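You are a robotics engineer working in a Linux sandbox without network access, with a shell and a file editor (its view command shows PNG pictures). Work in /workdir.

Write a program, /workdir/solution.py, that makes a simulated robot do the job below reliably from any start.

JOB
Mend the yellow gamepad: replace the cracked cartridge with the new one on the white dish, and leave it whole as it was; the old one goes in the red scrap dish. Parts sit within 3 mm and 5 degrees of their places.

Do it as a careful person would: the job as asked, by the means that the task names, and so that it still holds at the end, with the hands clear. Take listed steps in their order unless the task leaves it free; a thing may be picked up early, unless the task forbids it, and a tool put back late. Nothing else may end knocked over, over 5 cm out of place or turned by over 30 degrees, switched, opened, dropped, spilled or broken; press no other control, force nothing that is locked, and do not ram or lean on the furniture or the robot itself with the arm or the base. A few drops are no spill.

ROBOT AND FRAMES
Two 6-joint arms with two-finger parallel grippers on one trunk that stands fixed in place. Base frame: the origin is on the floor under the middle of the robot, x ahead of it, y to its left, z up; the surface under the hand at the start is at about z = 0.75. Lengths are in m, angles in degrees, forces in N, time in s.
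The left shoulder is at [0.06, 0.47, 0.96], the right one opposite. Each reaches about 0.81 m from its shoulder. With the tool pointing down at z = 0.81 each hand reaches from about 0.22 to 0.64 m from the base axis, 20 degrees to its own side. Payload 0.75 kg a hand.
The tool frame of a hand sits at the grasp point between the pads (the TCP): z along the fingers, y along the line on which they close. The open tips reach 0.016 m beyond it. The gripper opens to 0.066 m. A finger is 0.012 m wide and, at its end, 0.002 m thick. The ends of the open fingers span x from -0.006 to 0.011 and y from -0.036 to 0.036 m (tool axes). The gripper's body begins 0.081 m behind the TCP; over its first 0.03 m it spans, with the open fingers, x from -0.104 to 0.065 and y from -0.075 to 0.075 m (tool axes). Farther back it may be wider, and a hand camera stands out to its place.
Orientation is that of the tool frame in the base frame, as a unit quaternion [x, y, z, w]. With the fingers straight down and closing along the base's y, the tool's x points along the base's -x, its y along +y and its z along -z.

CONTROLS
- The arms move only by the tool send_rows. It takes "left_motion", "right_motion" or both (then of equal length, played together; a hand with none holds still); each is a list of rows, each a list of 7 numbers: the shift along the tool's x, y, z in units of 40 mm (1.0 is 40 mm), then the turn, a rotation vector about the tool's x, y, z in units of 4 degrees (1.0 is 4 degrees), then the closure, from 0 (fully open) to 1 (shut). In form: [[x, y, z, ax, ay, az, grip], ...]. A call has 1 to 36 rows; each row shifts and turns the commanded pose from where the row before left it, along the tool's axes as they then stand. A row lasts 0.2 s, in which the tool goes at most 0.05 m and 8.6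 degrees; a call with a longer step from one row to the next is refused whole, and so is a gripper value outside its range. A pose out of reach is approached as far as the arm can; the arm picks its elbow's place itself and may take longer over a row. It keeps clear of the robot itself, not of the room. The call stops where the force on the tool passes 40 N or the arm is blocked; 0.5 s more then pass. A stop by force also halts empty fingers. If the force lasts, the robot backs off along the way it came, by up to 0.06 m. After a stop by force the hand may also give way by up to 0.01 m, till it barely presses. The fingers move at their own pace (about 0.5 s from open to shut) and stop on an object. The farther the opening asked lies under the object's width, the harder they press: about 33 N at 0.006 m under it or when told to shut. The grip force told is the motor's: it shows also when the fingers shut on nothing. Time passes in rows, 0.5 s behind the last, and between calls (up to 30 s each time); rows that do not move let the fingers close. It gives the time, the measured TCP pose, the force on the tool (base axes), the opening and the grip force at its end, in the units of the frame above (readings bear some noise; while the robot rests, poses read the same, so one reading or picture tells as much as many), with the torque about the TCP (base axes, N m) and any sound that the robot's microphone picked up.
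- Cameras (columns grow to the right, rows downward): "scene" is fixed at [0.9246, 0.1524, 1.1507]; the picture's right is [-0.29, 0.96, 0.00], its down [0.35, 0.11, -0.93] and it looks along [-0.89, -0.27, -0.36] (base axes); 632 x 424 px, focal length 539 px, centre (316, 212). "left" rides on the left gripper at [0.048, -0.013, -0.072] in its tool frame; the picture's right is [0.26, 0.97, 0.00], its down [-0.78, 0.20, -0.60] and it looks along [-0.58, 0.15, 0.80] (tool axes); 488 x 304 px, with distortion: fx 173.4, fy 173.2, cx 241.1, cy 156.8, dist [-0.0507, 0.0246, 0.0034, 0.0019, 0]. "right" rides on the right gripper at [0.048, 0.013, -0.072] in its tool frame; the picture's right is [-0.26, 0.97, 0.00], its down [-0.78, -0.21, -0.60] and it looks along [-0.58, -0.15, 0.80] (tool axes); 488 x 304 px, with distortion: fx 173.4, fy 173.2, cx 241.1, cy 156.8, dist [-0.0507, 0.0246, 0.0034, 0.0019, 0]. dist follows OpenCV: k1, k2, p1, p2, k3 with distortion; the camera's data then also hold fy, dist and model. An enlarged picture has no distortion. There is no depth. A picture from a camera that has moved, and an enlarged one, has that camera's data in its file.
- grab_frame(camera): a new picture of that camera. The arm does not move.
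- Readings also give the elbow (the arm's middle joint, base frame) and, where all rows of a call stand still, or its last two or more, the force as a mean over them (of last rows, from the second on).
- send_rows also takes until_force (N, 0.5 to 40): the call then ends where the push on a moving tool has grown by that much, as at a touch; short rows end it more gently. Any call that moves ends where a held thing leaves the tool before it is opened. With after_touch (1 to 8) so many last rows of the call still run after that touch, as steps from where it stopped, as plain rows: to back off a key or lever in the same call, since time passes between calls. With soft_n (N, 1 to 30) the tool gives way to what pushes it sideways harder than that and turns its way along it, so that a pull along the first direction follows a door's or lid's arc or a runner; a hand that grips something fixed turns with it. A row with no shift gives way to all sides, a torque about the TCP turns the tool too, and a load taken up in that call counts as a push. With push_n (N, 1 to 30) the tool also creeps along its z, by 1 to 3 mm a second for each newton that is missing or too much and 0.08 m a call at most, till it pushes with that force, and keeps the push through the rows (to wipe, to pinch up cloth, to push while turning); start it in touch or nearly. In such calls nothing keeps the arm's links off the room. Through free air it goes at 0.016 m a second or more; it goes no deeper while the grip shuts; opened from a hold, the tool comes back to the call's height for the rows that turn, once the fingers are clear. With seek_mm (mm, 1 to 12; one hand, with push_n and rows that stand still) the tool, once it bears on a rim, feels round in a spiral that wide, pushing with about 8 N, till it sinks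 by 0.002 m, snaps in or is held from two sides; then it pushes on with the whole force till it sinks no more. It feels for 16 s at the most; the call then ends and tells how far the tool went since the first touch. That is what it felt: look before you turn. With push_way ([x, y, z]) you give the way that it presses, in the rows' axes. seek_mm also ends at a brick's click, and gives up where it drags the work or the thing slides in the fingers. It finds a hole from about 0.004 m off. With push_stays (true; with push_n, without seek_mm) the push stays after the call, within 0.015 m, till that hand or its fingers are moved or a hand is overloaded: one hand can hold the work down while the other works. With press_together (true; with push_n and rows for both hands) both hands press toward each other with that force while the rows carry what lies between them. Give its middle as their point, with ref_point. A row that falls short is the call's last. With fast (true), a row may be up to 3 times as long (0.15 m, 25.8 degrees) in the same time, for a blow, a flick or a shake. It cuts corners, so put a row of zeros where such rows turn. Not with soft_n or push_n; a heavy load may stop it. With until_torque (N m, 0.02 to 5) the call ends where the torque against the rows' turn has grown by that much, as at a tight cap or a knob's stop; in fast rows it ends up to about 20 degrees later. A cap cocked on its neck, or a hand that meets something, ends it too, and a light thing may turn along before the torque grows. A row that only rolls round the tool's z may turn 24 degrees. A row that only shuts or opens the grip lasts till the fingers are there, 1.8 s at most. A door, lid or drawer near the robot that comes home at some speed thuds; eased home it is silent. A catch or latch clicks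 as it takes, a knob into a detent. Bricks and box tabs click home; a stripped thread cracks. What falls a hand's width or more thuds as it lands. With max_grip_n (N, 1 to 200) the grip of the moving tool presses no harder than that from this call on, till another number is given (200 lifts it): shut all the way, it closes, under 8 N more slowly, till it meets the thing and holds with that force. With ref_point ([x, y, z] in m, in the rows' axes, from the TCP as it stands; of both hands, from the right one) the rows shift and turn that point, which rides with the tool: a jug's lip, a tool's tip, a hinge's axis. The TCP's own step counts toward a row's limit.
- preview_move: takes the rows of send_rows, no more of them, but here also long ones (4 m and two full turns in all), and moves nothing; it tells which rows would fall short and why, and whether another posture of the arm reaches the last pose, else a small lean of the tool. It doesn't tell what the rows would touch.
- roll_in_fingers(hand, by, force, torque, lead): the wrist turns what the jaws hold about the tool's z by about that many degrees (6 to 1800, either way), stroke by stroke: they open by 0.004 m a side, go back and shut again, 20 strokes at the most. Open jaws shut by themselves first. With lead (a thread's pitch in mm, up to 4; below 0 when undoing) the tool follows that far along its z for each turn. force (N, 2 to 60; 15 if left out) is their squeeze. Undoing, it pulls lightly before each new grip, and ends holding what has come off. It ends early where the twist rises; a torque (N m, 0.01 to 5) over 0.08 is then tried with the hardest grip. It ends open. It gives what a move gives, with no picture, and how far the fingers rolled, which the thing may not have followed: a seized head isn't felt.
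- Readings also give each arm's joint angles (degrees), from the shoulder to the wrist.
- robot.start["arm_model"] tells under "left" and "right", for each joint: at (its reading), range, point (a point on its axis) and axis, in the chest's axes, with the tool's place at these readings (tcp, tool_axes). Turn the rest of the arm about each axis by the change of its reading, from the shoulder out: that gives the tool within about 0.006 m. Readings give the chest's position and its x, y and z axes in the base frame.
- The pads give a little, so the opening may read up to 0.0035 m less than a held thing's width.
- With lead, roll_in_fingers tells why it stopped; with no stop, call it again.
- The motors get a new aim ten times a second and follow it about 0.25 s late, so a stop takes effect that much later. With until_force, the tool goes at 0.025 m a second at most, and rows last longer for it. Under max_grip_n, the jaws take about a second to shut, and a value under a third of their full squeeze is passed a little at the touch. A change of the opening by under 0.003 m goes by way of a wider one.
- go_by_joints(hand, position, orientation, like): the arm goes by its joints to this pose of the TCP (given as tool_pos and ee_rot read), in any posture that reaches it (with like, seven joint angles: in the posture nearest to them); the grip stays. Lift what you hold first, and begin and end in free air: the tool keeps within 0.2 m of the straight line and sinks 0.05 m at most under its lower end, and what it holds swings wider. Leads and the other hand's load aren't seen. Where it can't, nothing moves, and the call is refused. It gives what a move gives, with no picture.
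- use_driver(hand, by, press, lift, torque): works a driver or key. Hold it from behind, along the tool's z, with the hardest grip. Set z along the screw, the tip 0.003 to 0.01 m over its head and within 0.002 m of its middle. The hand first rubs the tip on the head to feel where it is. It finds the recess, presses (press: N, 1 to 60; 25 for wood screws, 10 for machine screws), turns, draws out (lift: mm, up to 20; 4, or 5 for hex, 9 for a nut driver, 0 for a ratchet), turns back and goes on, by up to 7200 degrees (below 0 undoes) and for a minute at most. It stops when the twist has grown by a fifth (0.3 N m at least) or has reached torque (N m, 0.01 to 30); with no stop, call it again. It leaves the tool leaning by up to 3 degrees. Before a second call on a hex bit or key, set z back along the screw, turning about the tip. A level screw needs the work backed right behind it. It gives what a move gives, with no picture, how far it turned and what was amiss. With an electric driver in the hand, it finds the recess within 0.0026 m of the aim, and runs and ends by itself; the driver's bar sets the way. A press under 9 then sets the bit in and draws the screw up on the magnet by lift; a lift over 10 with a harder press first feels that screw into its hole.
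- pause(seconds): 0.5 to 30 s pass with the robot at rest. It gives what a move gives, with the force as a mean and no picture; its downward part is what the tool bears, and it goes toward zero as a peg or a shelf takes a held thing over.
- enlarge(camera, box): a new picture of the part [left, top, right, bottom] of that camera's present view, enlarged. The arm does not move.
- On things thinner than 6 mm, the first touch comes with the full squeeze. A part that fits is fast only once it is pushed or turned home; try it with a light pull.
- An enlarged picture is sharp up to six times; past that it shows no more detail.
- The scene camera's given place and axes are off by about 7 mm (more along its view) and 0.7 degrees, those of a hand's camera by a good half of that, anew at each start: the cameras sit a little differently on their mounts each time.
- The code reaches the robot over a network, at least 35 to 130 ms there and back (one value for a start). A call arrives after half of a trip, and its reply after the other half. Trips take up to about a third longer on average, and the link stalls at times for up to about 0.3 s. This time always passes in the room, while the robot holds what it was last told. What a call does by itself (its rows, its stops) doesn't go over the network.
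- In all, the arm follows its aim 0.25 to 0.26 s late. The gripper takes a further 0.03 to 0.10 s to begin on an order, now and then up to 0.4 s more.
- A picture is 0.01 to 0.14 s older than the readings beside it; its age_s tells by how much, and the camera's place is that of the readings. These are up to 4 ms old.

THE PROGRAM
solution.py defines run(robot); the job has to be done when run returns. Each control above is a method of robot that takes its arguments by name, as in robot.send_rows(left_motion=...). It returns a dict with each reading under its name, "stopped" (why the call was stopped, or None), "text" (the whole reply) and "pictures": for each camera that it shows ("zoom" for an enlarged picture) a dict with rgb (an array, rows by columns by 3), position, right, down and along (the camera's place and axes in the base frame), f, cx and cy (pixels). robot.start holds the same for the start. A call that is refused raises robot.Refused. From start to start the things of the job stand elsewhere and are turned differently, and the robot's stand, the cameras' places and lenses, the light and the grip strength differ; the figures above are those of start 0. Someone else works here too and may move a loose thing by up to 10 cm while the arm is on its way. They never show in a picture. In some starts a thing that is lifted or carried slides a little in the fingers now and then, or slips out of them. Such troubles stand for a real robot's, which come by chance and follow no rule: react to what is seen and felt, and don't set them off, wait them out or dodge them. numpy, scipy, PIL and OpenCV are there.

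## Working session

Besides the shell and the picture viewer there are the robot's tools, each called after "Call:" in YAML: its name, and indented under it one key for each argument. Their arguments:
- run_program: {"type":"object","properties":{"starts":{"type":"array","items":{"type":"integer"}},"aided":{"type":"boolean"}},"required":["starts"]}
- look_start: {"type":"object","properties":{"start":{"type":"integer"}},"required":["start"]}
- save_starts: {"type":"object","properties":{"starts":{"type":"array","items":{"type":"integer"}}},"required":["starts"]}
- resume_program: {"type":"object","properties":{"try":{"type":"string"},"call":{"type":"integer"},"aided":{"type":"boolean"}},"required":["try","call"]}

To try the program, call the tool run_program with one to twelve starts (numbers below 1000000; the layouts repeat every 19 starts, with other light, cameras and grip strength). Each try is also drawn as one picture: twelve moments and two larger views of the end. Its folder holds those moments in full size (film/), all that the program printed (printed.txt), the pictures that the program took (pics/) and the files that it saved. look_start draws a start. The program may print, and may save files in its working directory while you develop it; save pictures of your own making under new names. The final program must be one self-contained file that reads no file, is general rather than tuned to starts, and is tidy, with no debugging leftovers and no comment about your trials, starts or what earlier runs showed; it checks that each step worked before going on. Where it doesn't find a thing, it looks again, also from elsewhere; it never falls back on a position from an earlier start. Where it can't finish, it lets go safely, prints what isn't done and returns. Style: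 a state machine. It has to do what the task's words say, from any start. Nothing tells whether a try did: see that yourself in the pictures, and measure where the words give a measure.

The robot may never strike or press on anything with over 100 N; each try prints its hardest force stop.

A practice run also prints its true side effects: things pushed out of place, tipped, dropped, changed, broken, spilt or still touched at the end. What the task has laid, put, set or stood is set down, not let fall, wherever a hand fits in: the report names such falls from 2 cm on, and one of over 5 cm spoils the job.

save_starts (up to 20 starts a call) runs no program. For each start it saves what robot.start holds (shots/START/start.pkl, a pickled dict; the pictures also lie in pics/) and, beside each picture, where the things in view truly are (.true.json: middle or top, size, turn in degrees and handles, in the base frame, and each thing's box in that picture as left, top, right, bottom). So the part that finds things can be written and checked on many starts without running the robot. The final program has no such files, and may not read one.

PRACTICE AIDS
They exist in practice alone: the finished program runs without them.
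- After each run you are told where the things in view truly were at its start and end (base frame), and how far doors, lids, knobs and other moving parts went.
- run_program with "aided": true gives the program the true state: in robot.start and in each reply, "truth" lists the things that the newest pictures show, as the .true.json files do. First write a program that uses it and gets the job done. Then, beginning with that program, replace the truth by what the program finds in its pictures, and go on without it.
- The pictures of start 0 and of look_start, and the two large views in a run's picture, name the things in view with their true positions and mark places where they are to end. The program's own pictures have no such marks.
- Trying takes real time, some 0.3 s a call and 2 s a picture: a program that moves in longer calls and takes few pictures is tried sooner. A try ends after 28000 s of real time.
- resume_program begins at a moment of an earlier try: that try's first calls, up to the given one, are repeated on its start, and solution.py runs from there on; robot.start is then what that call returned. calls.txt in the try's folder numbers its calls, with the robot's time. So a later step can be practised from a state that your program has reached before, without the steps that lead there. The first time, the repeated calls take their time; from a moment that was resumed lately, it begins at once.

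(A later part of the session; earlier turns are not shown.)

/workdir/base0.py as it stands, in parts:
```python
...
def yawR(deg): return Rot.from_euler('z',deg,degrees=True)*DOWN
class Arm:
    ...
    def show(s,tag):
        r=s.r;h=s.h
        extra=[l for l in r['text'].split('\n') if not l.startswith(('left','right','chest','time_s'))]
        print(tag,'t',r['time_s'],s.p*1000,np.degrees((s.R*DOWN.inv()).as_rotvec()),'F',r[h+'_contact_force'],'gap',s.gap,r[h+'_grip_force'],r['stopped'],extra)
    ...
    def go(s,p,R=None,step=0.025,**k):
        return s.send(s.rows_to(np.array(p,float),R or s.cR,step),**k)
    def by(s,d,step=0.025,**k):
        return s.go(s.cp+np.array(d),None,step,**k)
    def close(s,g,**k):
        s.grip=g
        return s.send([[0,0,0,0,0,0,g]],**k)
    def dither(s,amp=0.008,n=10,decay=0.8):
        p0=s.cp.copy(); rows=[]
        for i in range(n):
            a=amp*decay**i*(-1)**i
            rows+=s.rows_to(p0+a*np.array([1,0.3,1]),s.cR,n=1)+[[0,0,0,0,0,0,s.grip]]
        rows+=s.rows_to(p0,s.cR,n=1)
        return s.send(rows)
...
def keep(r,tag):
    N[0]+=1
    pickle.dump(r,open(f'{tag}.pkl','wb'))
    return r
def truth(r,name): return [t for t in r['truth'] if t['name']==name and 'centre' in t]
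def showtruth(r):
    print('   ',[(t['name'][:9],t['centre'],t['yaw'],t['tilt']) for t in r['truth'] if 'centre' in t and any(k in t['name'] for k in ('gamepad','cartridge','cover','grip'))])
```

View /workdir/tmp/a.png

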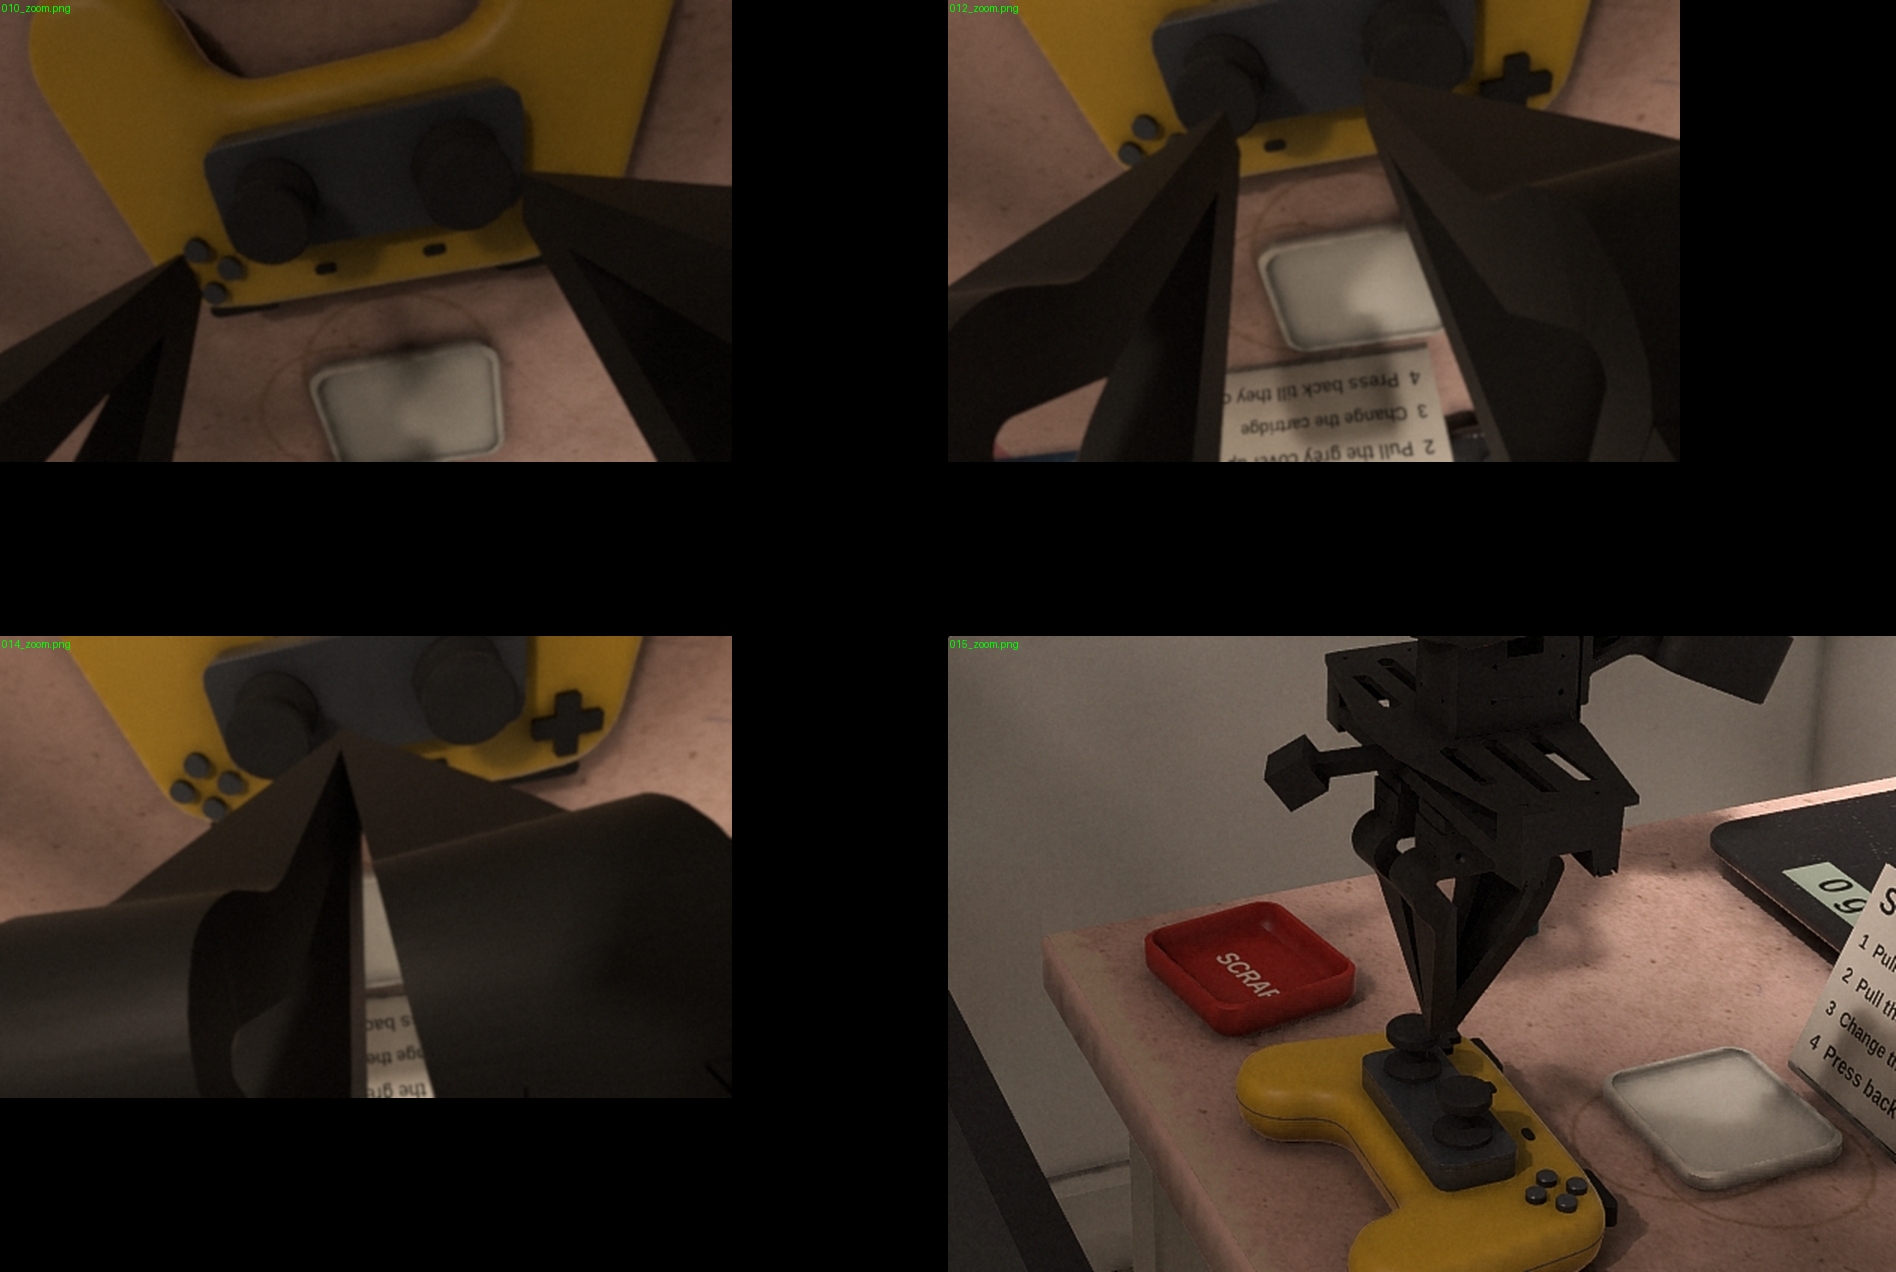

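```bash
cd /workdir; cat > dev.py <<'EOF'
import numpy as np, pickle, cv2, json, glob
from PIL import Image
from scipy.spatial.transform import Rotation as Rot
np.set_printoptions(precision=2,suppress=True,linewidth=200)
def load(path):
    c=json.load(open(path.replace('.png','.json')))
    c={k:(np.array(v) if isinstance(v,list) else v) for k,v in c.items()}
    c['rgb']=np.array(Image.open(path).convert('RGB')); return c
def proj(c,P):
    d=np.atleast_2d(P)-c['position']
    z=d@c['along']; x=d@c['right']/z; y=d@c['down']/z
    if 'dist' in c:
        k1,k2,p1,p2,k3=c['dist']; r2=x*x+y*y; k=1+k1*r2+k2*r2*r2
        x,y=x*k+2*p1*x*y+p2*(r2+2*x*x), y*k+p1*(r2+2*y*y)+2*p2*x*y
    return np.c_[c['cx']+c['f']*x,c['cy']+c.get('fy',c['f'])*y]
def bright(rgb,g=0.5,s=2):
    a=(np.clip(rgb/np.percentile(rgb,99),0,1)**g*255).astype(np.uint8)
    return cv2.resize(a,None,fx=s,fy=s,interpolation=cv2.INTER_CUBIC)
def dots(im,uv,s=2,col=(0,255,0),r=1):
    for u,v in uv:
        if abs(u)<5000 and abs(v)<5000: cv2.circle(im,(int(round(((u+.5)*s-.5)*16)),int(round(((v+.5)*s-.5)*16))),r*16,col,-1,cv2.LINE_AA,4)
def circ(c,r,n=40):
    a=np.linspace(0,2*np.pi,n,endpoint=False); return np.c_[c[0]+r*np.cos(a),c[1]+r*np.sin(a),np.full(n,c[2])]
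def save(path,ims,nc=2):
    w=max(i.shape[1] for i in ims); h=max(i.shape[0] for i in ims)
    W=np.zeros((h*((len(ims)+nc-1)//nc),w*min(nc,len(ims)),3),np.uint8)
    for k,im in enumerate(ims): W[(k//nc)*h:(k//nc)*h+im.shape[0],(k%nc)*w:(k%nc)*w+im.shape[1]]=im
    Image.fromarray(W).save(path)
EOF
cat > t1.py <<'EOF'
from dev import *
ims=[]
for n in ['z1','z2','z3','z5']:
    r=pickle.load(open(f'runs/005_start3/{n}.pkl','rb')); c=r['pictures']['zoom']
    s=2 if n!='z5' else 1.5
    im=bright(c['rgb'],s=s)
    for g in ([0.3341,-0.163,0.804],[0.3326,-0.207,0.804]):
        dots(im,proj(c,circ(g,0.0105)),s)
    print(r.keys())
    if 'right_tool_pos' in r or 1:
        p={'z1':[333.7,-186.5,880.7],'z2':[335.2,-185.1,832.4],'z3':[335.6,-185.6,832.2],'z5':[335.3,-185.4,832.]}[n]
        R=Rot.from_quat([0,1,0,0]); g={'z1':.033,'z2':.033,'z3':.013,'z5':0}[n]
        pts=np.array([[x,y,z] for x in (-.006,0.011) for y in (-g,g) for z in (0.016,)]+[[0,g,0],[0,-g,0]])
        dots(im,proj(c,R.apply(pts)+np.array(p)/1000),s,(255,0,0),2)
    ims.append(im)
save('tmp/a.png',ims)
EOF
python3 t1.py
```

```text
dict_keys(['stopped', 'text', '1.94 times; it has an f, cx and cy of its own', 'truth', 'pictures'])
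dict_keys(['stopped', 'text', '1.94 times; it has an f, cx and cy of its own', 'truth', 'pictures'])
dict_keys(['stopped', 'text', '1.95 times; it has an f, cx and cy of its own', 'truth', 'pictures'])
dict_keys(['stopped', 'text', '2.63 times; it has an f, cx and cy of its own', 'truth', 'pictures'])
```

View /workdir/tmp/a.png

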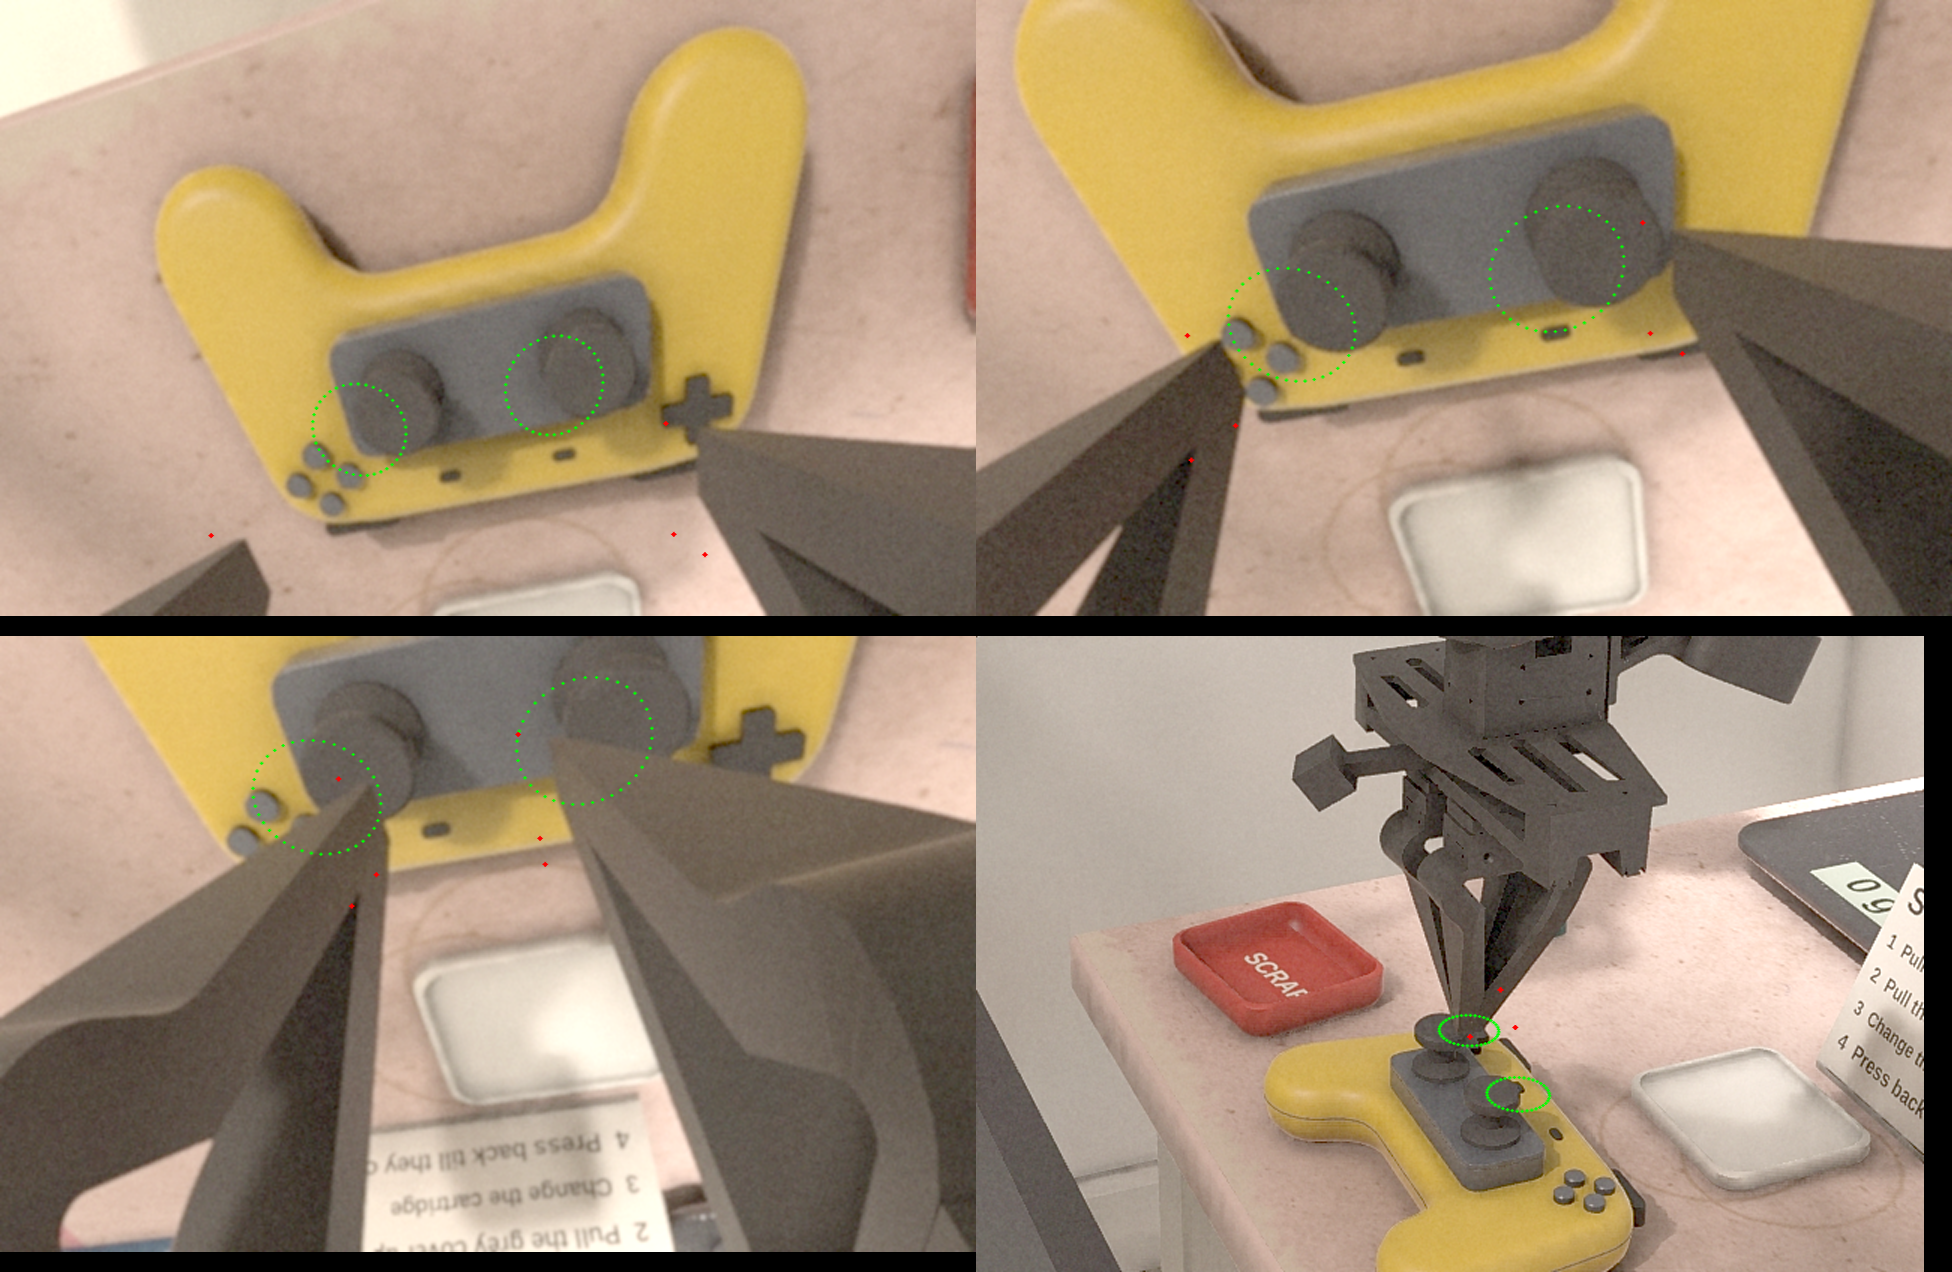

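```bash
cd /workdir; cat base0.py > solution.py; cat >> solution.py <<'EOF'
def run(robot):
    a=Arm(robot,'right')
    a.grip=0.4
    a.go([0.3326,-0.207,0.85],yawR(-92)); a.dither(); a.show('above')
    keep(robot.enlarge(camera='right',box=[160,60,330,166]),'z1')
    a.go([0.3326,-0.207,0.810]); a.r=robot.pause(seconds=10); a.show('down')
    keep(robot.enlarge(camera='right',box=[160,80,330,186]),'z2')
    a.close(1); a.show('closed')
    keep(robot.enlarge(camera='right',box=[160,80,330,186]),'z3')
    keep(robot.enlarge(camera='scene',box=[280,250,420,344]),'z4')
    for i in range(10):
        a.by([0,0,0.004]); a.show('up'); showtruth(a.r)
    keep(robot.enlarge(camera='scene',box=[280,230,420,344]),'z5')
    keep(robot.enlarge(camera='right',box=[160,80,330,186]),'z6')
EOF
```

```text
(no output)
```

Call:
run_program:
  starts: [3]
  aided: true

```text
start 3: the program ran to its end; ended at 31 s after 21 calls; force stops 0; side effects: gp grip r is still touched; picture: runs/006_start3/film.png
truly, at the start (base frame, m): yellow gamepad middle [0.328, -0.185, 0.765], turned -92.0 degrees; cartridge middle [0.44, -0.024, 0.764], turned -166.0 degrees; stick cover middle [0.333, -0.185, 0.781], turned -92.0 degrees; thumb grip middle [0.334, -0.163, 0.796], turned -92.0 degrees; thumb grip middle [0.333, -0.207, 0.796], turned -92.0 degrees; red scrap dish top [0.323, -0.026, 0.754], turned -81.0 degrees; red scrap dish middle [0.323, -0.026, 0.758], turned -81.0 degrees; white dish middle [0.448, -0.188, 0.754], turned -90.0 degrees; iron's power key middle [0.578, -0.334, 0.772], slid to -0.0 (shut 0.0, open 0.002); service card middle [0.519, -0.225, 0.79], turned -90.0 degrees; cordless soldering iron middle [0.578, -0.333, 0.762],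 turned -90.0 degrees; soldering tray middle [0.615, -0.34, 0.757], turned -90.0 degrees; kitchen scale middle [0.66, -0.08, 0.759], turned -90.0 degrees; green circuit board middle [0.642, -0.39, 0.756], turned -90.0 degrees
truly, at the end (base frame, m): yellow gamepad middle [0.327, -0.19, 0.765], turned -90.0 degrees; cartridge middle [0.44, -0.024, 0.764], turned -166.0 degrees; stick cover middle [0.332, -0.19, 0.781], turned -90.0 degrees; thumb grip middle [0.332, -0.168, 0.796], turned -90.0 degrees; thumb grip middle [0.332, -0.211, 0.825], turned -90.0 degrees; cracked cartridge middle [0.332, -0.211, 0.783], turned -90.0 degrees; red scrap dish top [0.323, -0.026, 0.754], turned -81.0 degrees; white dish middle [0.448, -0.188, 0.754], turned -90.0 degrees; service card middle [0.519, -0.225, 0.79], turned -90.0 degrees; red scrap dish middle [0.323, -0.026, 0.758], turned -81.0 degrees; cordless soldering iron middle [0.578, -0.333, 0.762], turned -90.0 degrees; iron's power key middle [0.578, -0.334, 0.772], slid to -0.0 (shut 0.0, open 0.002); soldering tray middle [0.615, -0.34, 0.757], turned -90.0 degrees; kitchen scale middle [0.66, -0.08, 0.759], turned -90.0 degrees; green circuit board middle [0.642, -0.39, 0.756], turned -90.0 degrees; solder reel middle [0.729, -0.278, 0.762], turned -130.0 degrees
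truly, parts that move: iron's power key slides from 0 (shut) to 2 (open) mm: -0 at the start, -0 to -0 on the way, -0 at the end
0.0, 1), ('thumb gri', [0.333, -0.21, 0.797], -90.0, 1)]
up t 25.5 [ 331.8 -210.9  818. ] [ -1.41  -0.51 -92.1 ] F [0.2, 0.8, -3.2] gap 0.0178 32.9 None ['heard: pop']
    [('yellow ga', [0.327, -0.19, 0.765], -90.0, 0), ('cartridge', [0.44, -0.024, 0.764], -166.0, 0), ('stick cov', [0.332, -0.19, 0.781], -90.0, 0), ('thumb gri', [0.332, -0.168, 0.796], -90.0, 0), ('thumb gri', [0.332, -0.211, 0.801], -90.0, 1)]
up t 26.3 [ 331.8 -210.9  821.9] [ -1.41  -0.64 -92.1 ] F [0.0, 0.3, -3.6] gap 0.0178 32.8 None []
    [('yellow ga', [0.327, -0.19, 0.765], -90.0, 0), ('cartridge', [0.44, -0.024, 0.764], -166.0, 0), ('stick cov', [0.332, -0.19, 0.781], -90.0, 0), ('thumb gri', [0.332, -0.168, 0.796], -90.0, 0), ('thumb gri', [0.332, -0.211, 0.805], -90.0, 1)]
up t 27.2 [ 331.8 -211.2  826.9] [ -1.28  -0.64 -92.1 ] F [-0.7, 0.9, -2.7] gap 0.0178 33.7 None []
    [('yellow ga', [0.327, -0.19, 0.765], -90.0, 0), ('cartridge', [0.44, -0.024, 0.764], -166.0, 0), ('stick cov', [0.332, -0.19, 0.781], -90.0, 0), ('thumb gri', [0.332, -0.168, 0.796], -90.0, 0), ('thumb gri', [0.332, -0.211, 0.81], -90.0, 1)]
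up t 28.1 [ 331.  -211.6  830.3] [ -1.41  -0.64 -92.1 ] F [0.4, 0.1, -3.6] gap 0.0178 33.0 None []
    [('yellow ga', [0.327, -0.19, 0.765], -90.0, 0), ('cartridge', [0.44, -0.024, 0.764], -166.0, 0), ('stick cov', [0.332, -0.19, 0.781], -90.0, 0), ('thumb gri', [0.332, -0.168, 0.796], -90.0, 0), ('thumb gri', [0.332, -0.212, 0.813], -90.0, 1)]
up t 28.9 [ 331.1 -211.4  833.9] [ -1.41  -0.64 -92.1 ] F [-0.5, 0.1, -3.6] gap 0.0178 33.1 None []
    [('yellow ga', [0.327, -0.19, 0.765], -90.0, 0), ('cartridge', [0.44, -0.024, 0.764], -166.0, 0), ('stick cov', [0.332, -0.19, 0.781], -90.0, 0), ('thumb gri', [0.332, -0.168, 0.796], -90.0, 0), ('thumb gri', [0.332, -0.212, 0.817], -90.0, 1)]
up t 29.8 [ 331.3 -211.3  837.1] [ -1.41  -0.64 -92.1 ] F [-0.1, -0.8, -3.4] gap 0.0178 33.4 None []
    [('yellow ga', [0.327, -0.19, 0.765], -90.0, 0), ('cartridge', [0.44, -0.024, 0.764], -166.0, 0), ('stick cov', [0.332, -0.19, 0.781], -90.0, 0), ('thumb gri', [0.332, -0.168, 0.796], -90.0, 0), ('thumb gri', [0.332, -0.212, 0.82], -90.0, 1)]
up t 30.6 [ 331.3 -211.   841.9] [ -1.41  -0.64 -92.1 ] F [0.6, 0.3, -3.4] gap 0.0178 33.0 None []
    [('yellow ga', [0.327, -0.19, 0.765], -90.0, 0), ('cartridge', [0.44, -0.024, 0.764], -166.0, 0), ('stick cov', [0.332, -0.19, 0.781], -90.0, 0), ('thumb gri', [0.332, -0.168, 0.796], -90.0, 0), ('thumb gri', [0.332, -0.212, 0.825], -90.0, 1)]
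```

```bash
cd /workdir; head -8 runs/006*/printed.txt; cat > vz.py <<'EOF'
import sys
from dev import *
d=sys.argv[1]; pat=sys.argv[2] if len(sys.argv)>2 else '*zoom'; nc=int(sys.argv[3]) if len(sys.argv)>3 else 3; s=float(sys.argv[4]) if len(sys.argv)>4 else 1
fs=sorted(glob.glob(f'runs/{d}*/pics/{pat}.png'))
ims=[]
for f in fs:
    im=bright(np.array(Image.open(f).convert('RGB')),0.6,s)
    cv2.putText(im,f.split('/')[-1][:-4],(2,12),0,0.4,(0,255,0),1); ims.append(im)
save('tmp/a.png',ims,nc)
EOF
python3 vz.py 006
```

```text
above t 8.7 [ 334.5 -207.8  851.3] [  0.    -0.38 -91.94] F [-1.2, -0.3, 0.6] gap 0.04 0.1 None []
down t 20.5 [ 335.7 -207.   813.1] [  0.26  -0.38 -91.94] F [-1.1, 0.3, 1.3] gap 0.04 0.1 None []
closed t 21.7 [ 335.8 -207.2  812.9] [  0.26  -0.51 -91.94] F [1.5, 1.2, 2.0] gap 0.0178 32.8 None []
up t 22.9 [ 335.8 -207.2  813. ] [  0.26  -0.51 -91.94] F [0.5, 0.7, -0.2] gap 0.0178 32.9 None []
    [('yellow ga', [0.331, -0.185, 0.765], -90.0, 0), ('cartridge', [0.44, -0.024, 0.764], -166.0, 0), ('stick cov', [0.337, -0.185, 0.781], -90.0, 0), ('thumb gri', [0.337, -0.163, 0.796], -90.0, 0), ('thumb gri', [0.337, -0.207, 0.796], -90.0, 0)]
up t 23.8 [ 333.7 -209.4  813.1] [ -0.77  -0.51 -92.11] F [0.5, 1.1, -3.2] gap 0.0178 33.5 None []
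    [('yellow ga', [0.329, -0.187, 0.765], -90.0, 0), ('cartridge', [0.44, -0.024, 0.764], -166.0, 0), ('stick cov', [0.334, -0.187, 0.781], -90.0, 0), ('thumb gri', [0.335, -0.165, 0.796], -90.0, 0), ('thumb gri', [0.334, -0.209, 0.796], -90.0, 1)]
up t 24.6 [ 332.5 -210.5  813.7] [ -1.15  -0.51 -92.1 ] F [1.2, 1.3, -4.9] gap 0.0178 32.9 None []
```

View /workdir/tmp/a.png

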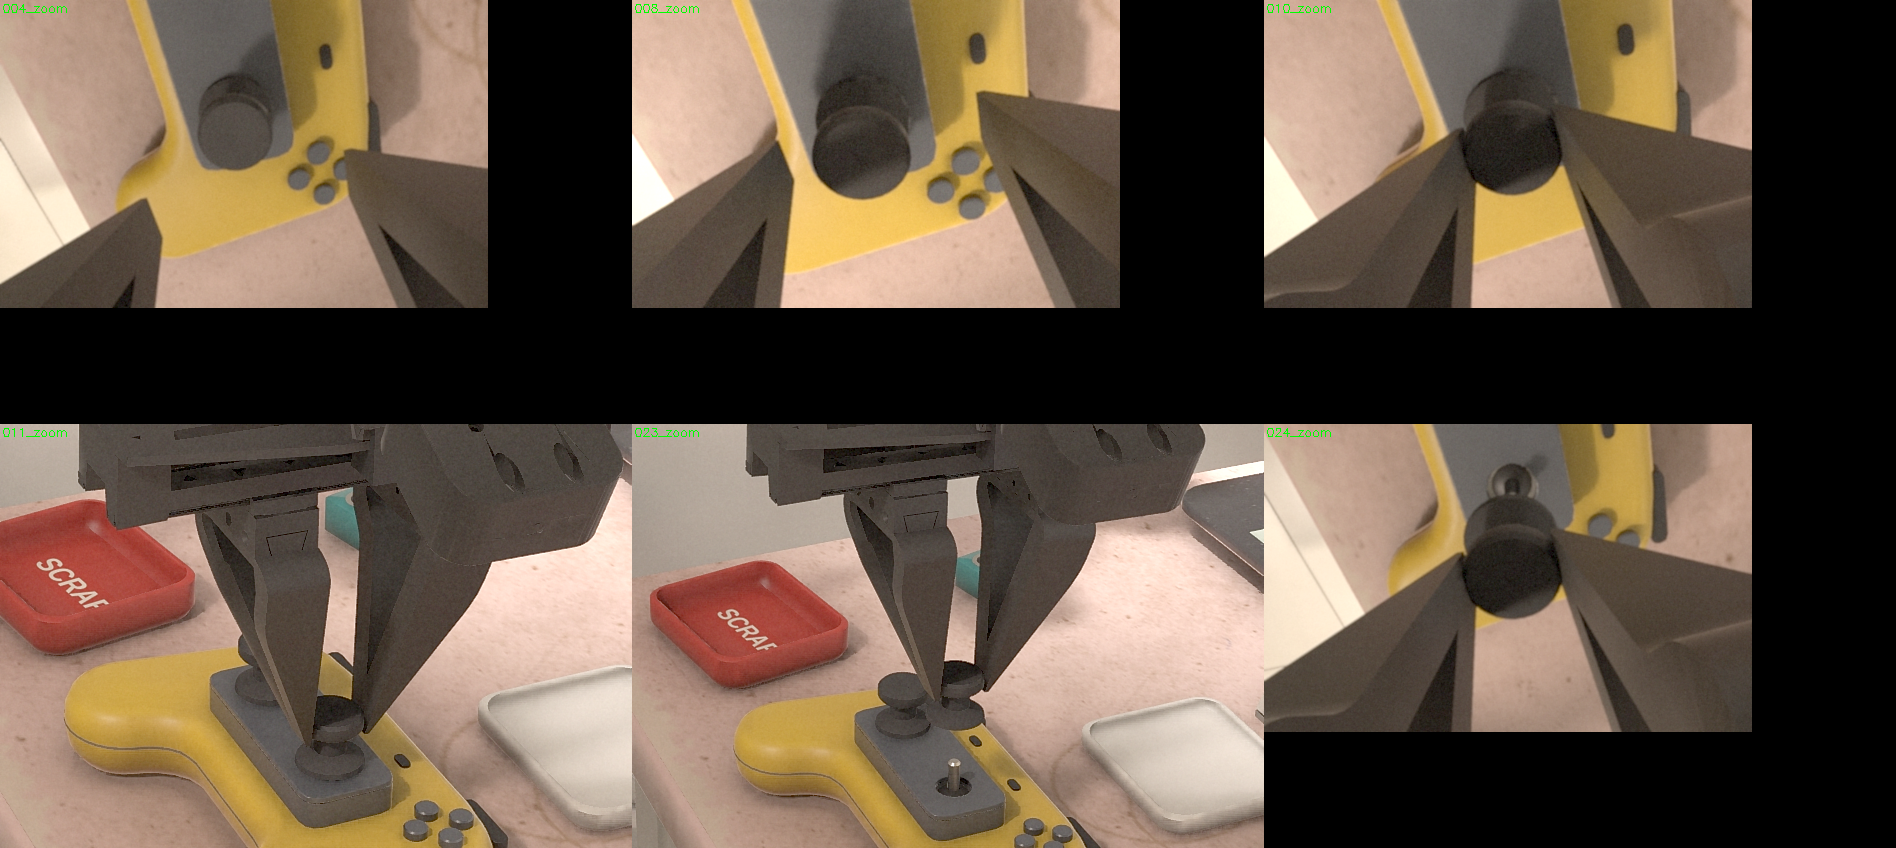

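```bash
cd /workdir; cat base0.py > solution.py; cat >> solution.py <<'EOF'
def run(robot):
    a=Arm(robot,'right')
    off=np.array([-0.004,0,0])
    def find(name,k=0):
        r=robot.pause(seconds=0.5)
        return sorted(truth(r,name),key=lambda t:t['centre'][1])[k]
    for k,dest in ((0,[0.44,-0.207]),(0,[0.44,-0.17])):
        t=[t for t in truth(robot.pause(seconds=.5),'thumb grip') if t['centre'][2]>0.79][0]
        c=np.array(t['centre'])+off
        a.grip=0.4
        a.go([c[0],c[1],0.85],yawR(-92)); a.dither(); 
        a.go([c[0],c[1],0.809]); a.r=robot.pause(seconds=5); a.show('down')
        a.close(1); a.show('closed')
        a.by([0,0,0.04],step=0.004); a.show('up'); showtruth(a.r)
        a.go([*dest,0.85]); a.go([*dest,0.79]); a.dither()
        a.by([0,0,-0.03],step=0.002,until_force=4); a.show('set'); showtruth(a.r)
        a.close(0.4); a.cp=a.p.copy()
        a.by([0,0,0.07]); a.show('left'); showtruth(a.r)
    t=find('stick cover'); c=np.array(t['centre'])+off
    a.grip=0.2
    a.go([c[0],c[1],0.85],yawR(t['yaw'])); a.dither(); 
    keep(robot.enlarge(camera='right',box=[130,20,350,157]),'z1')
    keep(robot.enlarge(camera='scene',box=[280,250,420,344]),'z2')
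    a.go([c[0],c[1],0.794]); a.r=robot.pause(seconds=5); a.show('down')
    keep(robot.enlarge(camera='right',box=[130,50,350,187]),'z3')
    a.close(1); a.show('closed')
    for i in range(6):
        a.by([0,0,0.004]); a.show('up'); showtruth(a.r)
    a.by([0,0,0.02]); a.show('up'); showtruth(a.r)
    keep(robot.enlarge(camera='scene',box=[280,230,420,344]),'z5')
    keep(robot.enlarge(camera='right',box=[130,50,350,187]),'z6')
    dest=[0.34,-0.32]
    a.go([*dest,0.84]); a.go([*dest,0.785]); a.dither()
    a.by([0,0,-0.03],step=0.002,until_force=4); a.show('set'); showtruth(a.r)
    a.close(0.1); a.cp=a.p.copy()
    a.by([0,0,0.07]); a.show('left'); showtruth(a.r)
    a.grip=0
    a.go([c[0],c[1],0.83]); a.dither()
    keep(robot.enlarge(camera='right',box=[130,20,350,157]),'z7')
    a.go([c[0],c[1],0.83],yawR(0)); a.dither()
    keep(robot.enlarge(camera='right',box=[150,50,340,168]),'z8')
    keep(robot.enlarge(camera='scene',box=[300,265,390,325]),'z9')
EOF
```

```text
(no output)
```

Call:
run_program:
  starts: [3]
  aided: true

```text
start 3: the program ran to its end; ended at 116 s after 57 calls; force stops 0; side effects: none; picture: runs/007_start3/film.png
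truly, at the start (base frame, m): yellow gamepad middle [0.328, -0.185, 0.765], turned -92.0 degrees; cartridge middle [0.44, -0.024, 0.764], turned -166.0 degrees; stick cover middle [0.333, -0.185, 0.781], turned -92.0 degrees; thumb grip middle [0.334, -0.163, 0.796], turned -92.0 degrees; thumb grip middle [0.333, -0.207, 0.796], turned -92.0 degrees; red scrap dish top [0.323, -0.026, 0.754], turned -81.0 degrees; red scrap dish middle [0.323, -0.026, 0.758], turned -81.0 degrees; white dish middle [0.448, -0.188, 0.754], turned -90.0 degrees; iron's power key middle [0.578, -0.334, 0.772], slid to -0.0 (shut 0.0, open 0.002); service card middle [0.519, -0.225, 0.79], turned -90.0 degrees; cordless soldering iron middle [0.578, -0.333, 0.762], turned -90.0 degrees; soldering tray middle [0.615, -0.34, 0.757], turned -90.0 degrees; kitchen scale middle [0.66, -0.08, 0.759], turned -90.0 degrees; green circuit board middle [0.642, -0.39, 0.756], turned -90.0 degrees
truly, at the end (base frame, m): yellow gamepad middle [0.444, -0.235, 0.771], turned -94.0 degrees; cartridge middle [0.452, -0.216, 0.791], turned -94.0 degrees; cartridge middle [0.44, -0.024, 0.764], turned -166.0 degrees; stick cover middle [0.345, -0.322, 0.755], turned -91.0 degrees; thumb grip middle [0.457, -0.196, 0.795], turned -70.0 degrees; thumb grip middle [0.345, -0.345, 0.769], turned -98.0 degrees; cracked cartridge middle [0.448, -0.259, 0.787], turned -94.0 degrees; red scrap dish top [0.323, -0.026, 0.754], turned -81.0 degrees; white dish middle [0.453, -0.181, 0.754], turned -89.0 degrees; service card middle [0.523, -0.224, 0.79], turned -88.0 degrees; cordless soldering iron middle [0.578, -0.333, 0.762], turned -90.0 degrees; iron's power key middle [0.578, -0.334, 0.772], slid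 to -0.0 (shut 0.0, open 0.002); red scrap dish middle [0.323, -0.026, 0.758], turned -81.0 degrees; soldering tray middle [0.615, -0.34, 0.757], turned -90.0 degrees; green circuit board middle [0.642, -0.39, 0.756], turned -90.0 degrees; kitchen scale middle [0.66, -0.08, 0.759], turned -90.0 degrees
truly, parts that move: iron's power key slides from 0 (shut) to 2 (open) mm: -0 at the start, -0 to -0 on the way, -0 at the end
dge', [0.44, -0.024, 0.764], -166.0, 0), ('stick cov', [0.448, -0.234, 0.789], -92.0, 6), ('thumb gri', [0.448, -0.187, 0.796], -60.0, 6), ('thumb gri', [0.448, -0.258, 0.801], -99.0, 6)]
up t 85.8 [ 446.5 -230.9  803.4] [  5.37  -1.02 -91.8 ] F [4.1, 3.3, -2.7] gap 0.0289 33.2 None []
    [('yellow ga', [0.443, -0.233, 0.771], -92.0, 6), ('cartridge', [0.449, -0.213, 0.792], -92.0, 6), ('cartridge', [0.44, -0.024, 0.764], -166.0, 0), ('stick cov', [0.447, -0.235, 0.792], -92.0, 6), ('thumb gri', [0.449, -0.188, 0.796], -62.0, 6), ('thumb gri', [0.447, -0.259, 0.804], -99.0, 6)]
up t 86.7 [ 445.4 -231.6  806.7] [  5.11  -0.9  -91.81] F [4.7, 2.4, -3.5] gap 0.0289 33.2 None []
    [('yellow ga', [0.442, -0.233, 0.771], -92.0, 6), ('cartridge', [0.449, -0.214, 0.792], -92.0, 6), ('cartridge', [0.44, -0.024, 0.764], -166.0, 0), ('stick cov', [0.446, -0.236, 0.795], -92.0, 5), ('thumb gri', [0.449, -0.189, 0.797], -63.0, 3), ('thumb gri', [0.446, -0.259, 0.807], -99.0, 5)]
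up t 87.5 [ 442.7 -233.   825.2] [  4.99  -0.77 -91.81] F [2.7, 1.3, -2.9] gap 0.0289 33.1 None []
    [('yellow ga', [0.443, -0.233, 0.771], -92.0, 6), ('cartridge', [0.449, -0.214, 0.792], -92.0, 6), ('cartridge', [0.44, -0.024, 0.764], -166.0, 0), ('stick cov', [0.444, -0.237, 0.814], -92.0, 5), ('thumb gri', [0.45, -0.189, 0.796], -62.0, 6), ('thumb gri', [0.444, -0.261, 0.826], -99.0, 5)]
set t 97.2 [ 343.6 -318.7  768.1] [  6.27  -1.15 -91.7 ] F [-0.4, 0.4, 1.8] gap 0.0289 33.3 stopped in row 4 (right hand): the force on the tool changed by as much as was asked; the commanded pose now lies on the row's line, as far along as the tool got ["stopped in row 4 (right hand): the force on the tool changed by as much as was asked; the commanded pose now lies on the row's line, as far along as the tool got"]
    [('yellow ga', [0.444, -0.235, 0.771], -94.0, 6), ('cartridge', [0.452, -0.216, 0.791], -94.0, 6), ('cartridge', [0.44, -0.024, 0.764], -166.0, 0), ('stick cov', [0.344, -0.322, 0.757], -91.0, 4), ('thumb gri', [0.457, -0.196, 0.795], -70.0, 6), ('thumb gri', [0.345, -0.345, 0.77], -98.0, 4)]
left t 99.5 [ 334.5 -323.2  832.4] [  5.24  -0.89 -91.65] F [-0.9, -0.2, -3.8] gap 0.0599 0.1 None []
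    [('yellow ga', [0.444, -0.235, 0.771], -94.0, 6), ('cartridge', [0.452, -0.216, 0.791], -94.0, 6), ('cartridge', [0.44, -0.024, 0.764], -166.0, 0), ('stick cov', [0.345, -0.322, 0.755], -91.0, 0), ('thumb gri', [0.457, -0.196, 0.795], -70.0, 6), ('thumb gri', [0.345, -0.345, 0.769], -98.0, 0)]
```

```bash
cd /workdir; cat runs/007*/printed.txt | sed "s/('cartridge', [^)]*), //" | cut -c1-260; python3 vz.py 007
```

```text
down t 16.5 [ 333.3 -163.5  811.8] [  0.    -0.51 -91.94] F [0.2, -1.0, 1.7] gap 0.04 0.1 None []
closed t 17.6 [ 333.6 -163.8  811.6] [  0.13  -0.77 -91.94] F [0.5, 0.8, 1.9] gap 0.0178 32.8 None ['heard: pop']
up t 20.5 [ 329.  -168.8  835.9] [ -2.05  -0.9  -91.93] F [0.9, -0.5, -5.9] gap 0.0178 32.6 None ['heard: snap']
    [('yellow ga', [0.323, -0.191, 0.79], -92.0, 2), ('stick cov', [0.329, -0.191, 0.806], -92.0, 2), ('thumb gri', [0.33, -0.169, 0.82], -92.0, 2), ('thumb gri', [0.328, -0.213, 0.821], -92.0, 2)]
set t 29.9 [ 453.8 -198.5  816.4] [  3.96  -1.02 -91.75] F [-4.0, -1.8, 3.3] gap 0.0178 33.3 stopped in row 4 (right hand): the force on the tool changed by as much as was asked; the commanded pose now lies on the row's line, as far along as the tool got ["sto
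    [('yellow ga', [0.448, -0.219, 0.772], -92.0, 0), ('stick cov', [0.454, -0.219, 0.789], -92.0, 0), ('thumb gri', [0.454, -0.197, 0.804], -91.0, 0), ('thumb gri', [0.453, -0.241, 0.804], -92.0, 0)]
left t 32.3 [ 447.7 -202.1  874.5] [  2.43  -0.77 -91.69] F [0.3, 0.8, -3.0] gap 0.0396 0.1 None []
    [('yellow ga', [0.448, -0.219, 0.772], -92.0, 0), ('stick cov', [0.454, -0.219, 0.789], -92.0, 0), ('thumb gri', [0.454, -0.197, 0.804], -91.0, 0), ('thumb gri', [0.453, -0.241, 0.804], -92.0, 0)]
down t 46.0 [ 452.  -195.8  812.5] [  4.35  -1.02 -91.66] F [0.3, 0.2, 2.1] gap 0.0396 0.2 None []
closed t 47.1 [ 452.1 -195.9  812.3] [  4.35  -1.15 -91.66] F [-0.5, 0.3, 3.1] gap 0.0196 32.8 None []
up t 50.0 [ 444.7 -201.4  836.5] [  2.3   -0.77 -91.77] F [0.4, 0.8, -2.7] gap 0.0196 33.1 None ['heard: pop']
    [('yellow ga', [0.443, -0.226, 0.772], -91.0, 7), ('stick cov', [0.448, -0.228, 0.789], -91.0, 7), ('thumb gri', [0.446, -0.203, 0.828], -91.0, 2), ('thumb gri', [0.448, -0.251, 0.8], -91.0, 7)]
set t 58.7 [ 447.5 -164.9  800.6] [  5.76  -1.28 -91.71] F [-0.1, -0.3, 5.1] gap 0.0196 33.5 stopped in row 4 (right hand): the force on the tool changed by as much as was asked; the commanded pose now lies on the row's line, as far along as the tool got ["sto
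    [('yellow ga', [0.446, -0.225, 0.774], -92.0, 3), ('stick cov', [0.452, -0.224, 0.79], -92.0, 3), ('thumb gri', [0.449, -0.166, 0.792], -91.0, 1), ('thumb gri', [0.452, -0.246, 0.806], -92.0, 3)]
left t 61.0 [ 438.9 -171.3  857.4] [  4.22  -1.15 -91.66] F [0.1, -0.6, -2.9] gap 0.0396 0.0 None []
    [('yellow ga', [0.444, -0.227, 0.772], -92.0, 6), ('stick cov', [0.45, -0.229, 0.788], -92.0, 6), ('thumb gri', [0.45, -0.175, 0.798], -89.0, 6), ('thumb gri', [0.449, -0.253, 0.8], -92.0, 6)]
down t 75.6 [ 450.7 -227.5  797.3] [  6.78  -1.41 -91.69] F [-1.0, -1.2, 7.3] gap 0.0525 0.1 None []
closed t 81.5 [ 452.  -227.4  798.2] [  7.03  -1.28 -91.68] F [-2.0, -2.6, 6.5] gap 0.0333 32.9 None ['heard: pop']
up t 82.4 [ 451.8 -227.5  798.2] [  7.04  -1.28 -91.76] F [1.9, 0.0, 5.4] gap 0.0333 33.2 None []
    [('yellow ga', [0.451, -0.23, 0.771], -91.0, 6), ('cartridge', [0.44, -0.024, 0.764], -166.0, 0), ('stick cov', [0.455, -0.232, 0.788], -91.0, 6), ('thumb gri', [0.46, -0.185, 0.796], -69.0, 6), ('thumb gri', [0.455, -0.255, 0.8], -91.0, 6)]
up t 83.2 [ 450.4 -228.   798.2] [  6.52  -1.15 -91.86] F [4.1, 2.4, 1.5] gap 0.0333 32.8 None []
    [('yellow ga', [0.449, -0.231, 0.771], -91.0, 5), ('cartridge', [0.44, -0.024, 0.764], -166.0, 0), ('stick cov', [0.453, -0.233, 0.788], -91.0, 5), ('thumb gri', [0.459, -0.185, 0.795], -69.0, 5), ('thumb gri', [0.454, -0.256, 0.8], -91.0, 5)]
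up t 84.1 [ 448.6 -229.4  800.2] [  5.89  -1.15 -91.87] F [2.9, 0.8, 1.3] gap 0.0326 32.8 None ['heard: pop']
    [('yellow ga', [0.448, -0.232, 0.771], -92.0, 5), ('cartridge', [0.44, -0.024, 0.764], -166.0, 0), ('stick cov', [0.451, -0.233, 0.789], -92.0, 6), ('thumb gri', [0.458, -0.186, 0.795], -70.0, 5), ('thumb gri', [0.451, -0.257, 0.802], -92.0, 6)]
up t 84.9 [ 447.8 -230.2  800.9] [  5.63  -1.02 -91.8 ] F [5.8, 2.6, -1.3] gap 0.0289 33.0 None []
    [('yellow ga', [0.444, -0.232, 0.771], -92.0, 6), ('cartridge', [0.44, -0.024, 0.764], -166.0, 0), ('stick cov', [0.448, -0.234, 0.789], -92.0, 6), ('thumb gri', [0.448, -0.187, 0.796], -60.0, 6), ('thumb gri', [0.448, -0.258, 0.801], -99.0, 6)]
up t 85.8 [ 446.5 -230.9  803.4] [  5.37  -1.02 -91.8 ] F [4.1, 3.3, -2.7] gap 0.0289 33.2 None []
    [('yellow ga', [0.443, -0.233, 0.771], -92.0, 6), ('cartridge', [0.44, -0.024, 0.764], -166.0, 0), ('stick cov', [0.447, -0.235, 0.792], -92.0, 6), ('thumb gri', [0.449, -0.188, 0.796], -62.0, 6), ('thumb gri', [0.447, -0.259, 0.804], -99.0, 6)]
up t 86.7 [ 445.4 -231.6  806.7] [  5.11  -0.9  -91.81] F [4.7, 2.4, -3.5] gap 0.0289 33.2 None []
    [('yellow ga', [0.442, -0.233, 0.771], -92.0, 6), ('cartridge', [0.44, -0.024, 0.764], -166.0, 0), ('stick cov', [0.446, -0.236, 0.795], -92.0, 5), ('thumb gri', [0.449, -0.189, 0.797], -63.0, 3), ('thumb gri', [0.446, -0.259, 0.807], -99.0, 5)]
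up t 87.5 [ 442.7 -233.   825.2] [  4.99  -0.77 -91.81] F [2.7, 1.3, -2.9] gap 0.0289 33.1 None []
    [('yellow ga', [0.443, -0.233, 0.771], -92.0, 6), ('cartridge', [0.44, -0.024, 0.764], -166.0, 0), ('stick cov', [0.444, -0.237, 0.814], -92.0, 5), ('thumb gri', [0.45, -0.189, 0.796], -62.0, 6), ('thumb gri', [0.444, -0.261, 0.826], -99.0, 5)]
set t 97.2 [ 343.6 -318.7  768.1] [  6.27  -1.15 -91.7 ] F [-0.4, 0.4, 1.8] gap 0.0289 33.3 stopped in row 4 (right hand): the force on the tool changed by as much as was asked; the commanded pose now lies on the row's line, as far along as the tool got ["stop
    [('yellow ga', [0.444, -0.235, 0.771], -94.0, 6), ('cartridge', [0.44, -0.024, 0.764], -166.0, 0), ('stick cov', [0.344, -0.322, 0.757], -91.0, 4), ('thumb gri', [0.457, -0.196, 0.795], -70.0, 6), ('thumb gri', [0.345, -0.345, 0.77], -98.0, 4)]
left t 99.5 [ 334.5 -323.2  832.4] [  5.24  -0.89 -91.65] F [-0.9, -0.2, -3.8] gap 0.0599 0.1 None []
    [('yellow ga', [0.444, -0.235, 0.771], -94.0, 6), ('cartridge', [0.44, -0.024, 0.764], -166.0, 0), ('stick cov', [0.345, -0.322, 0.755], -91.0, 0), ('thumb gri', [0.457, -0.196, 0.795], -70.0, 6), ('thumb gri', [0.345, -0.345, 0.769], -98.0, 0)]
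```

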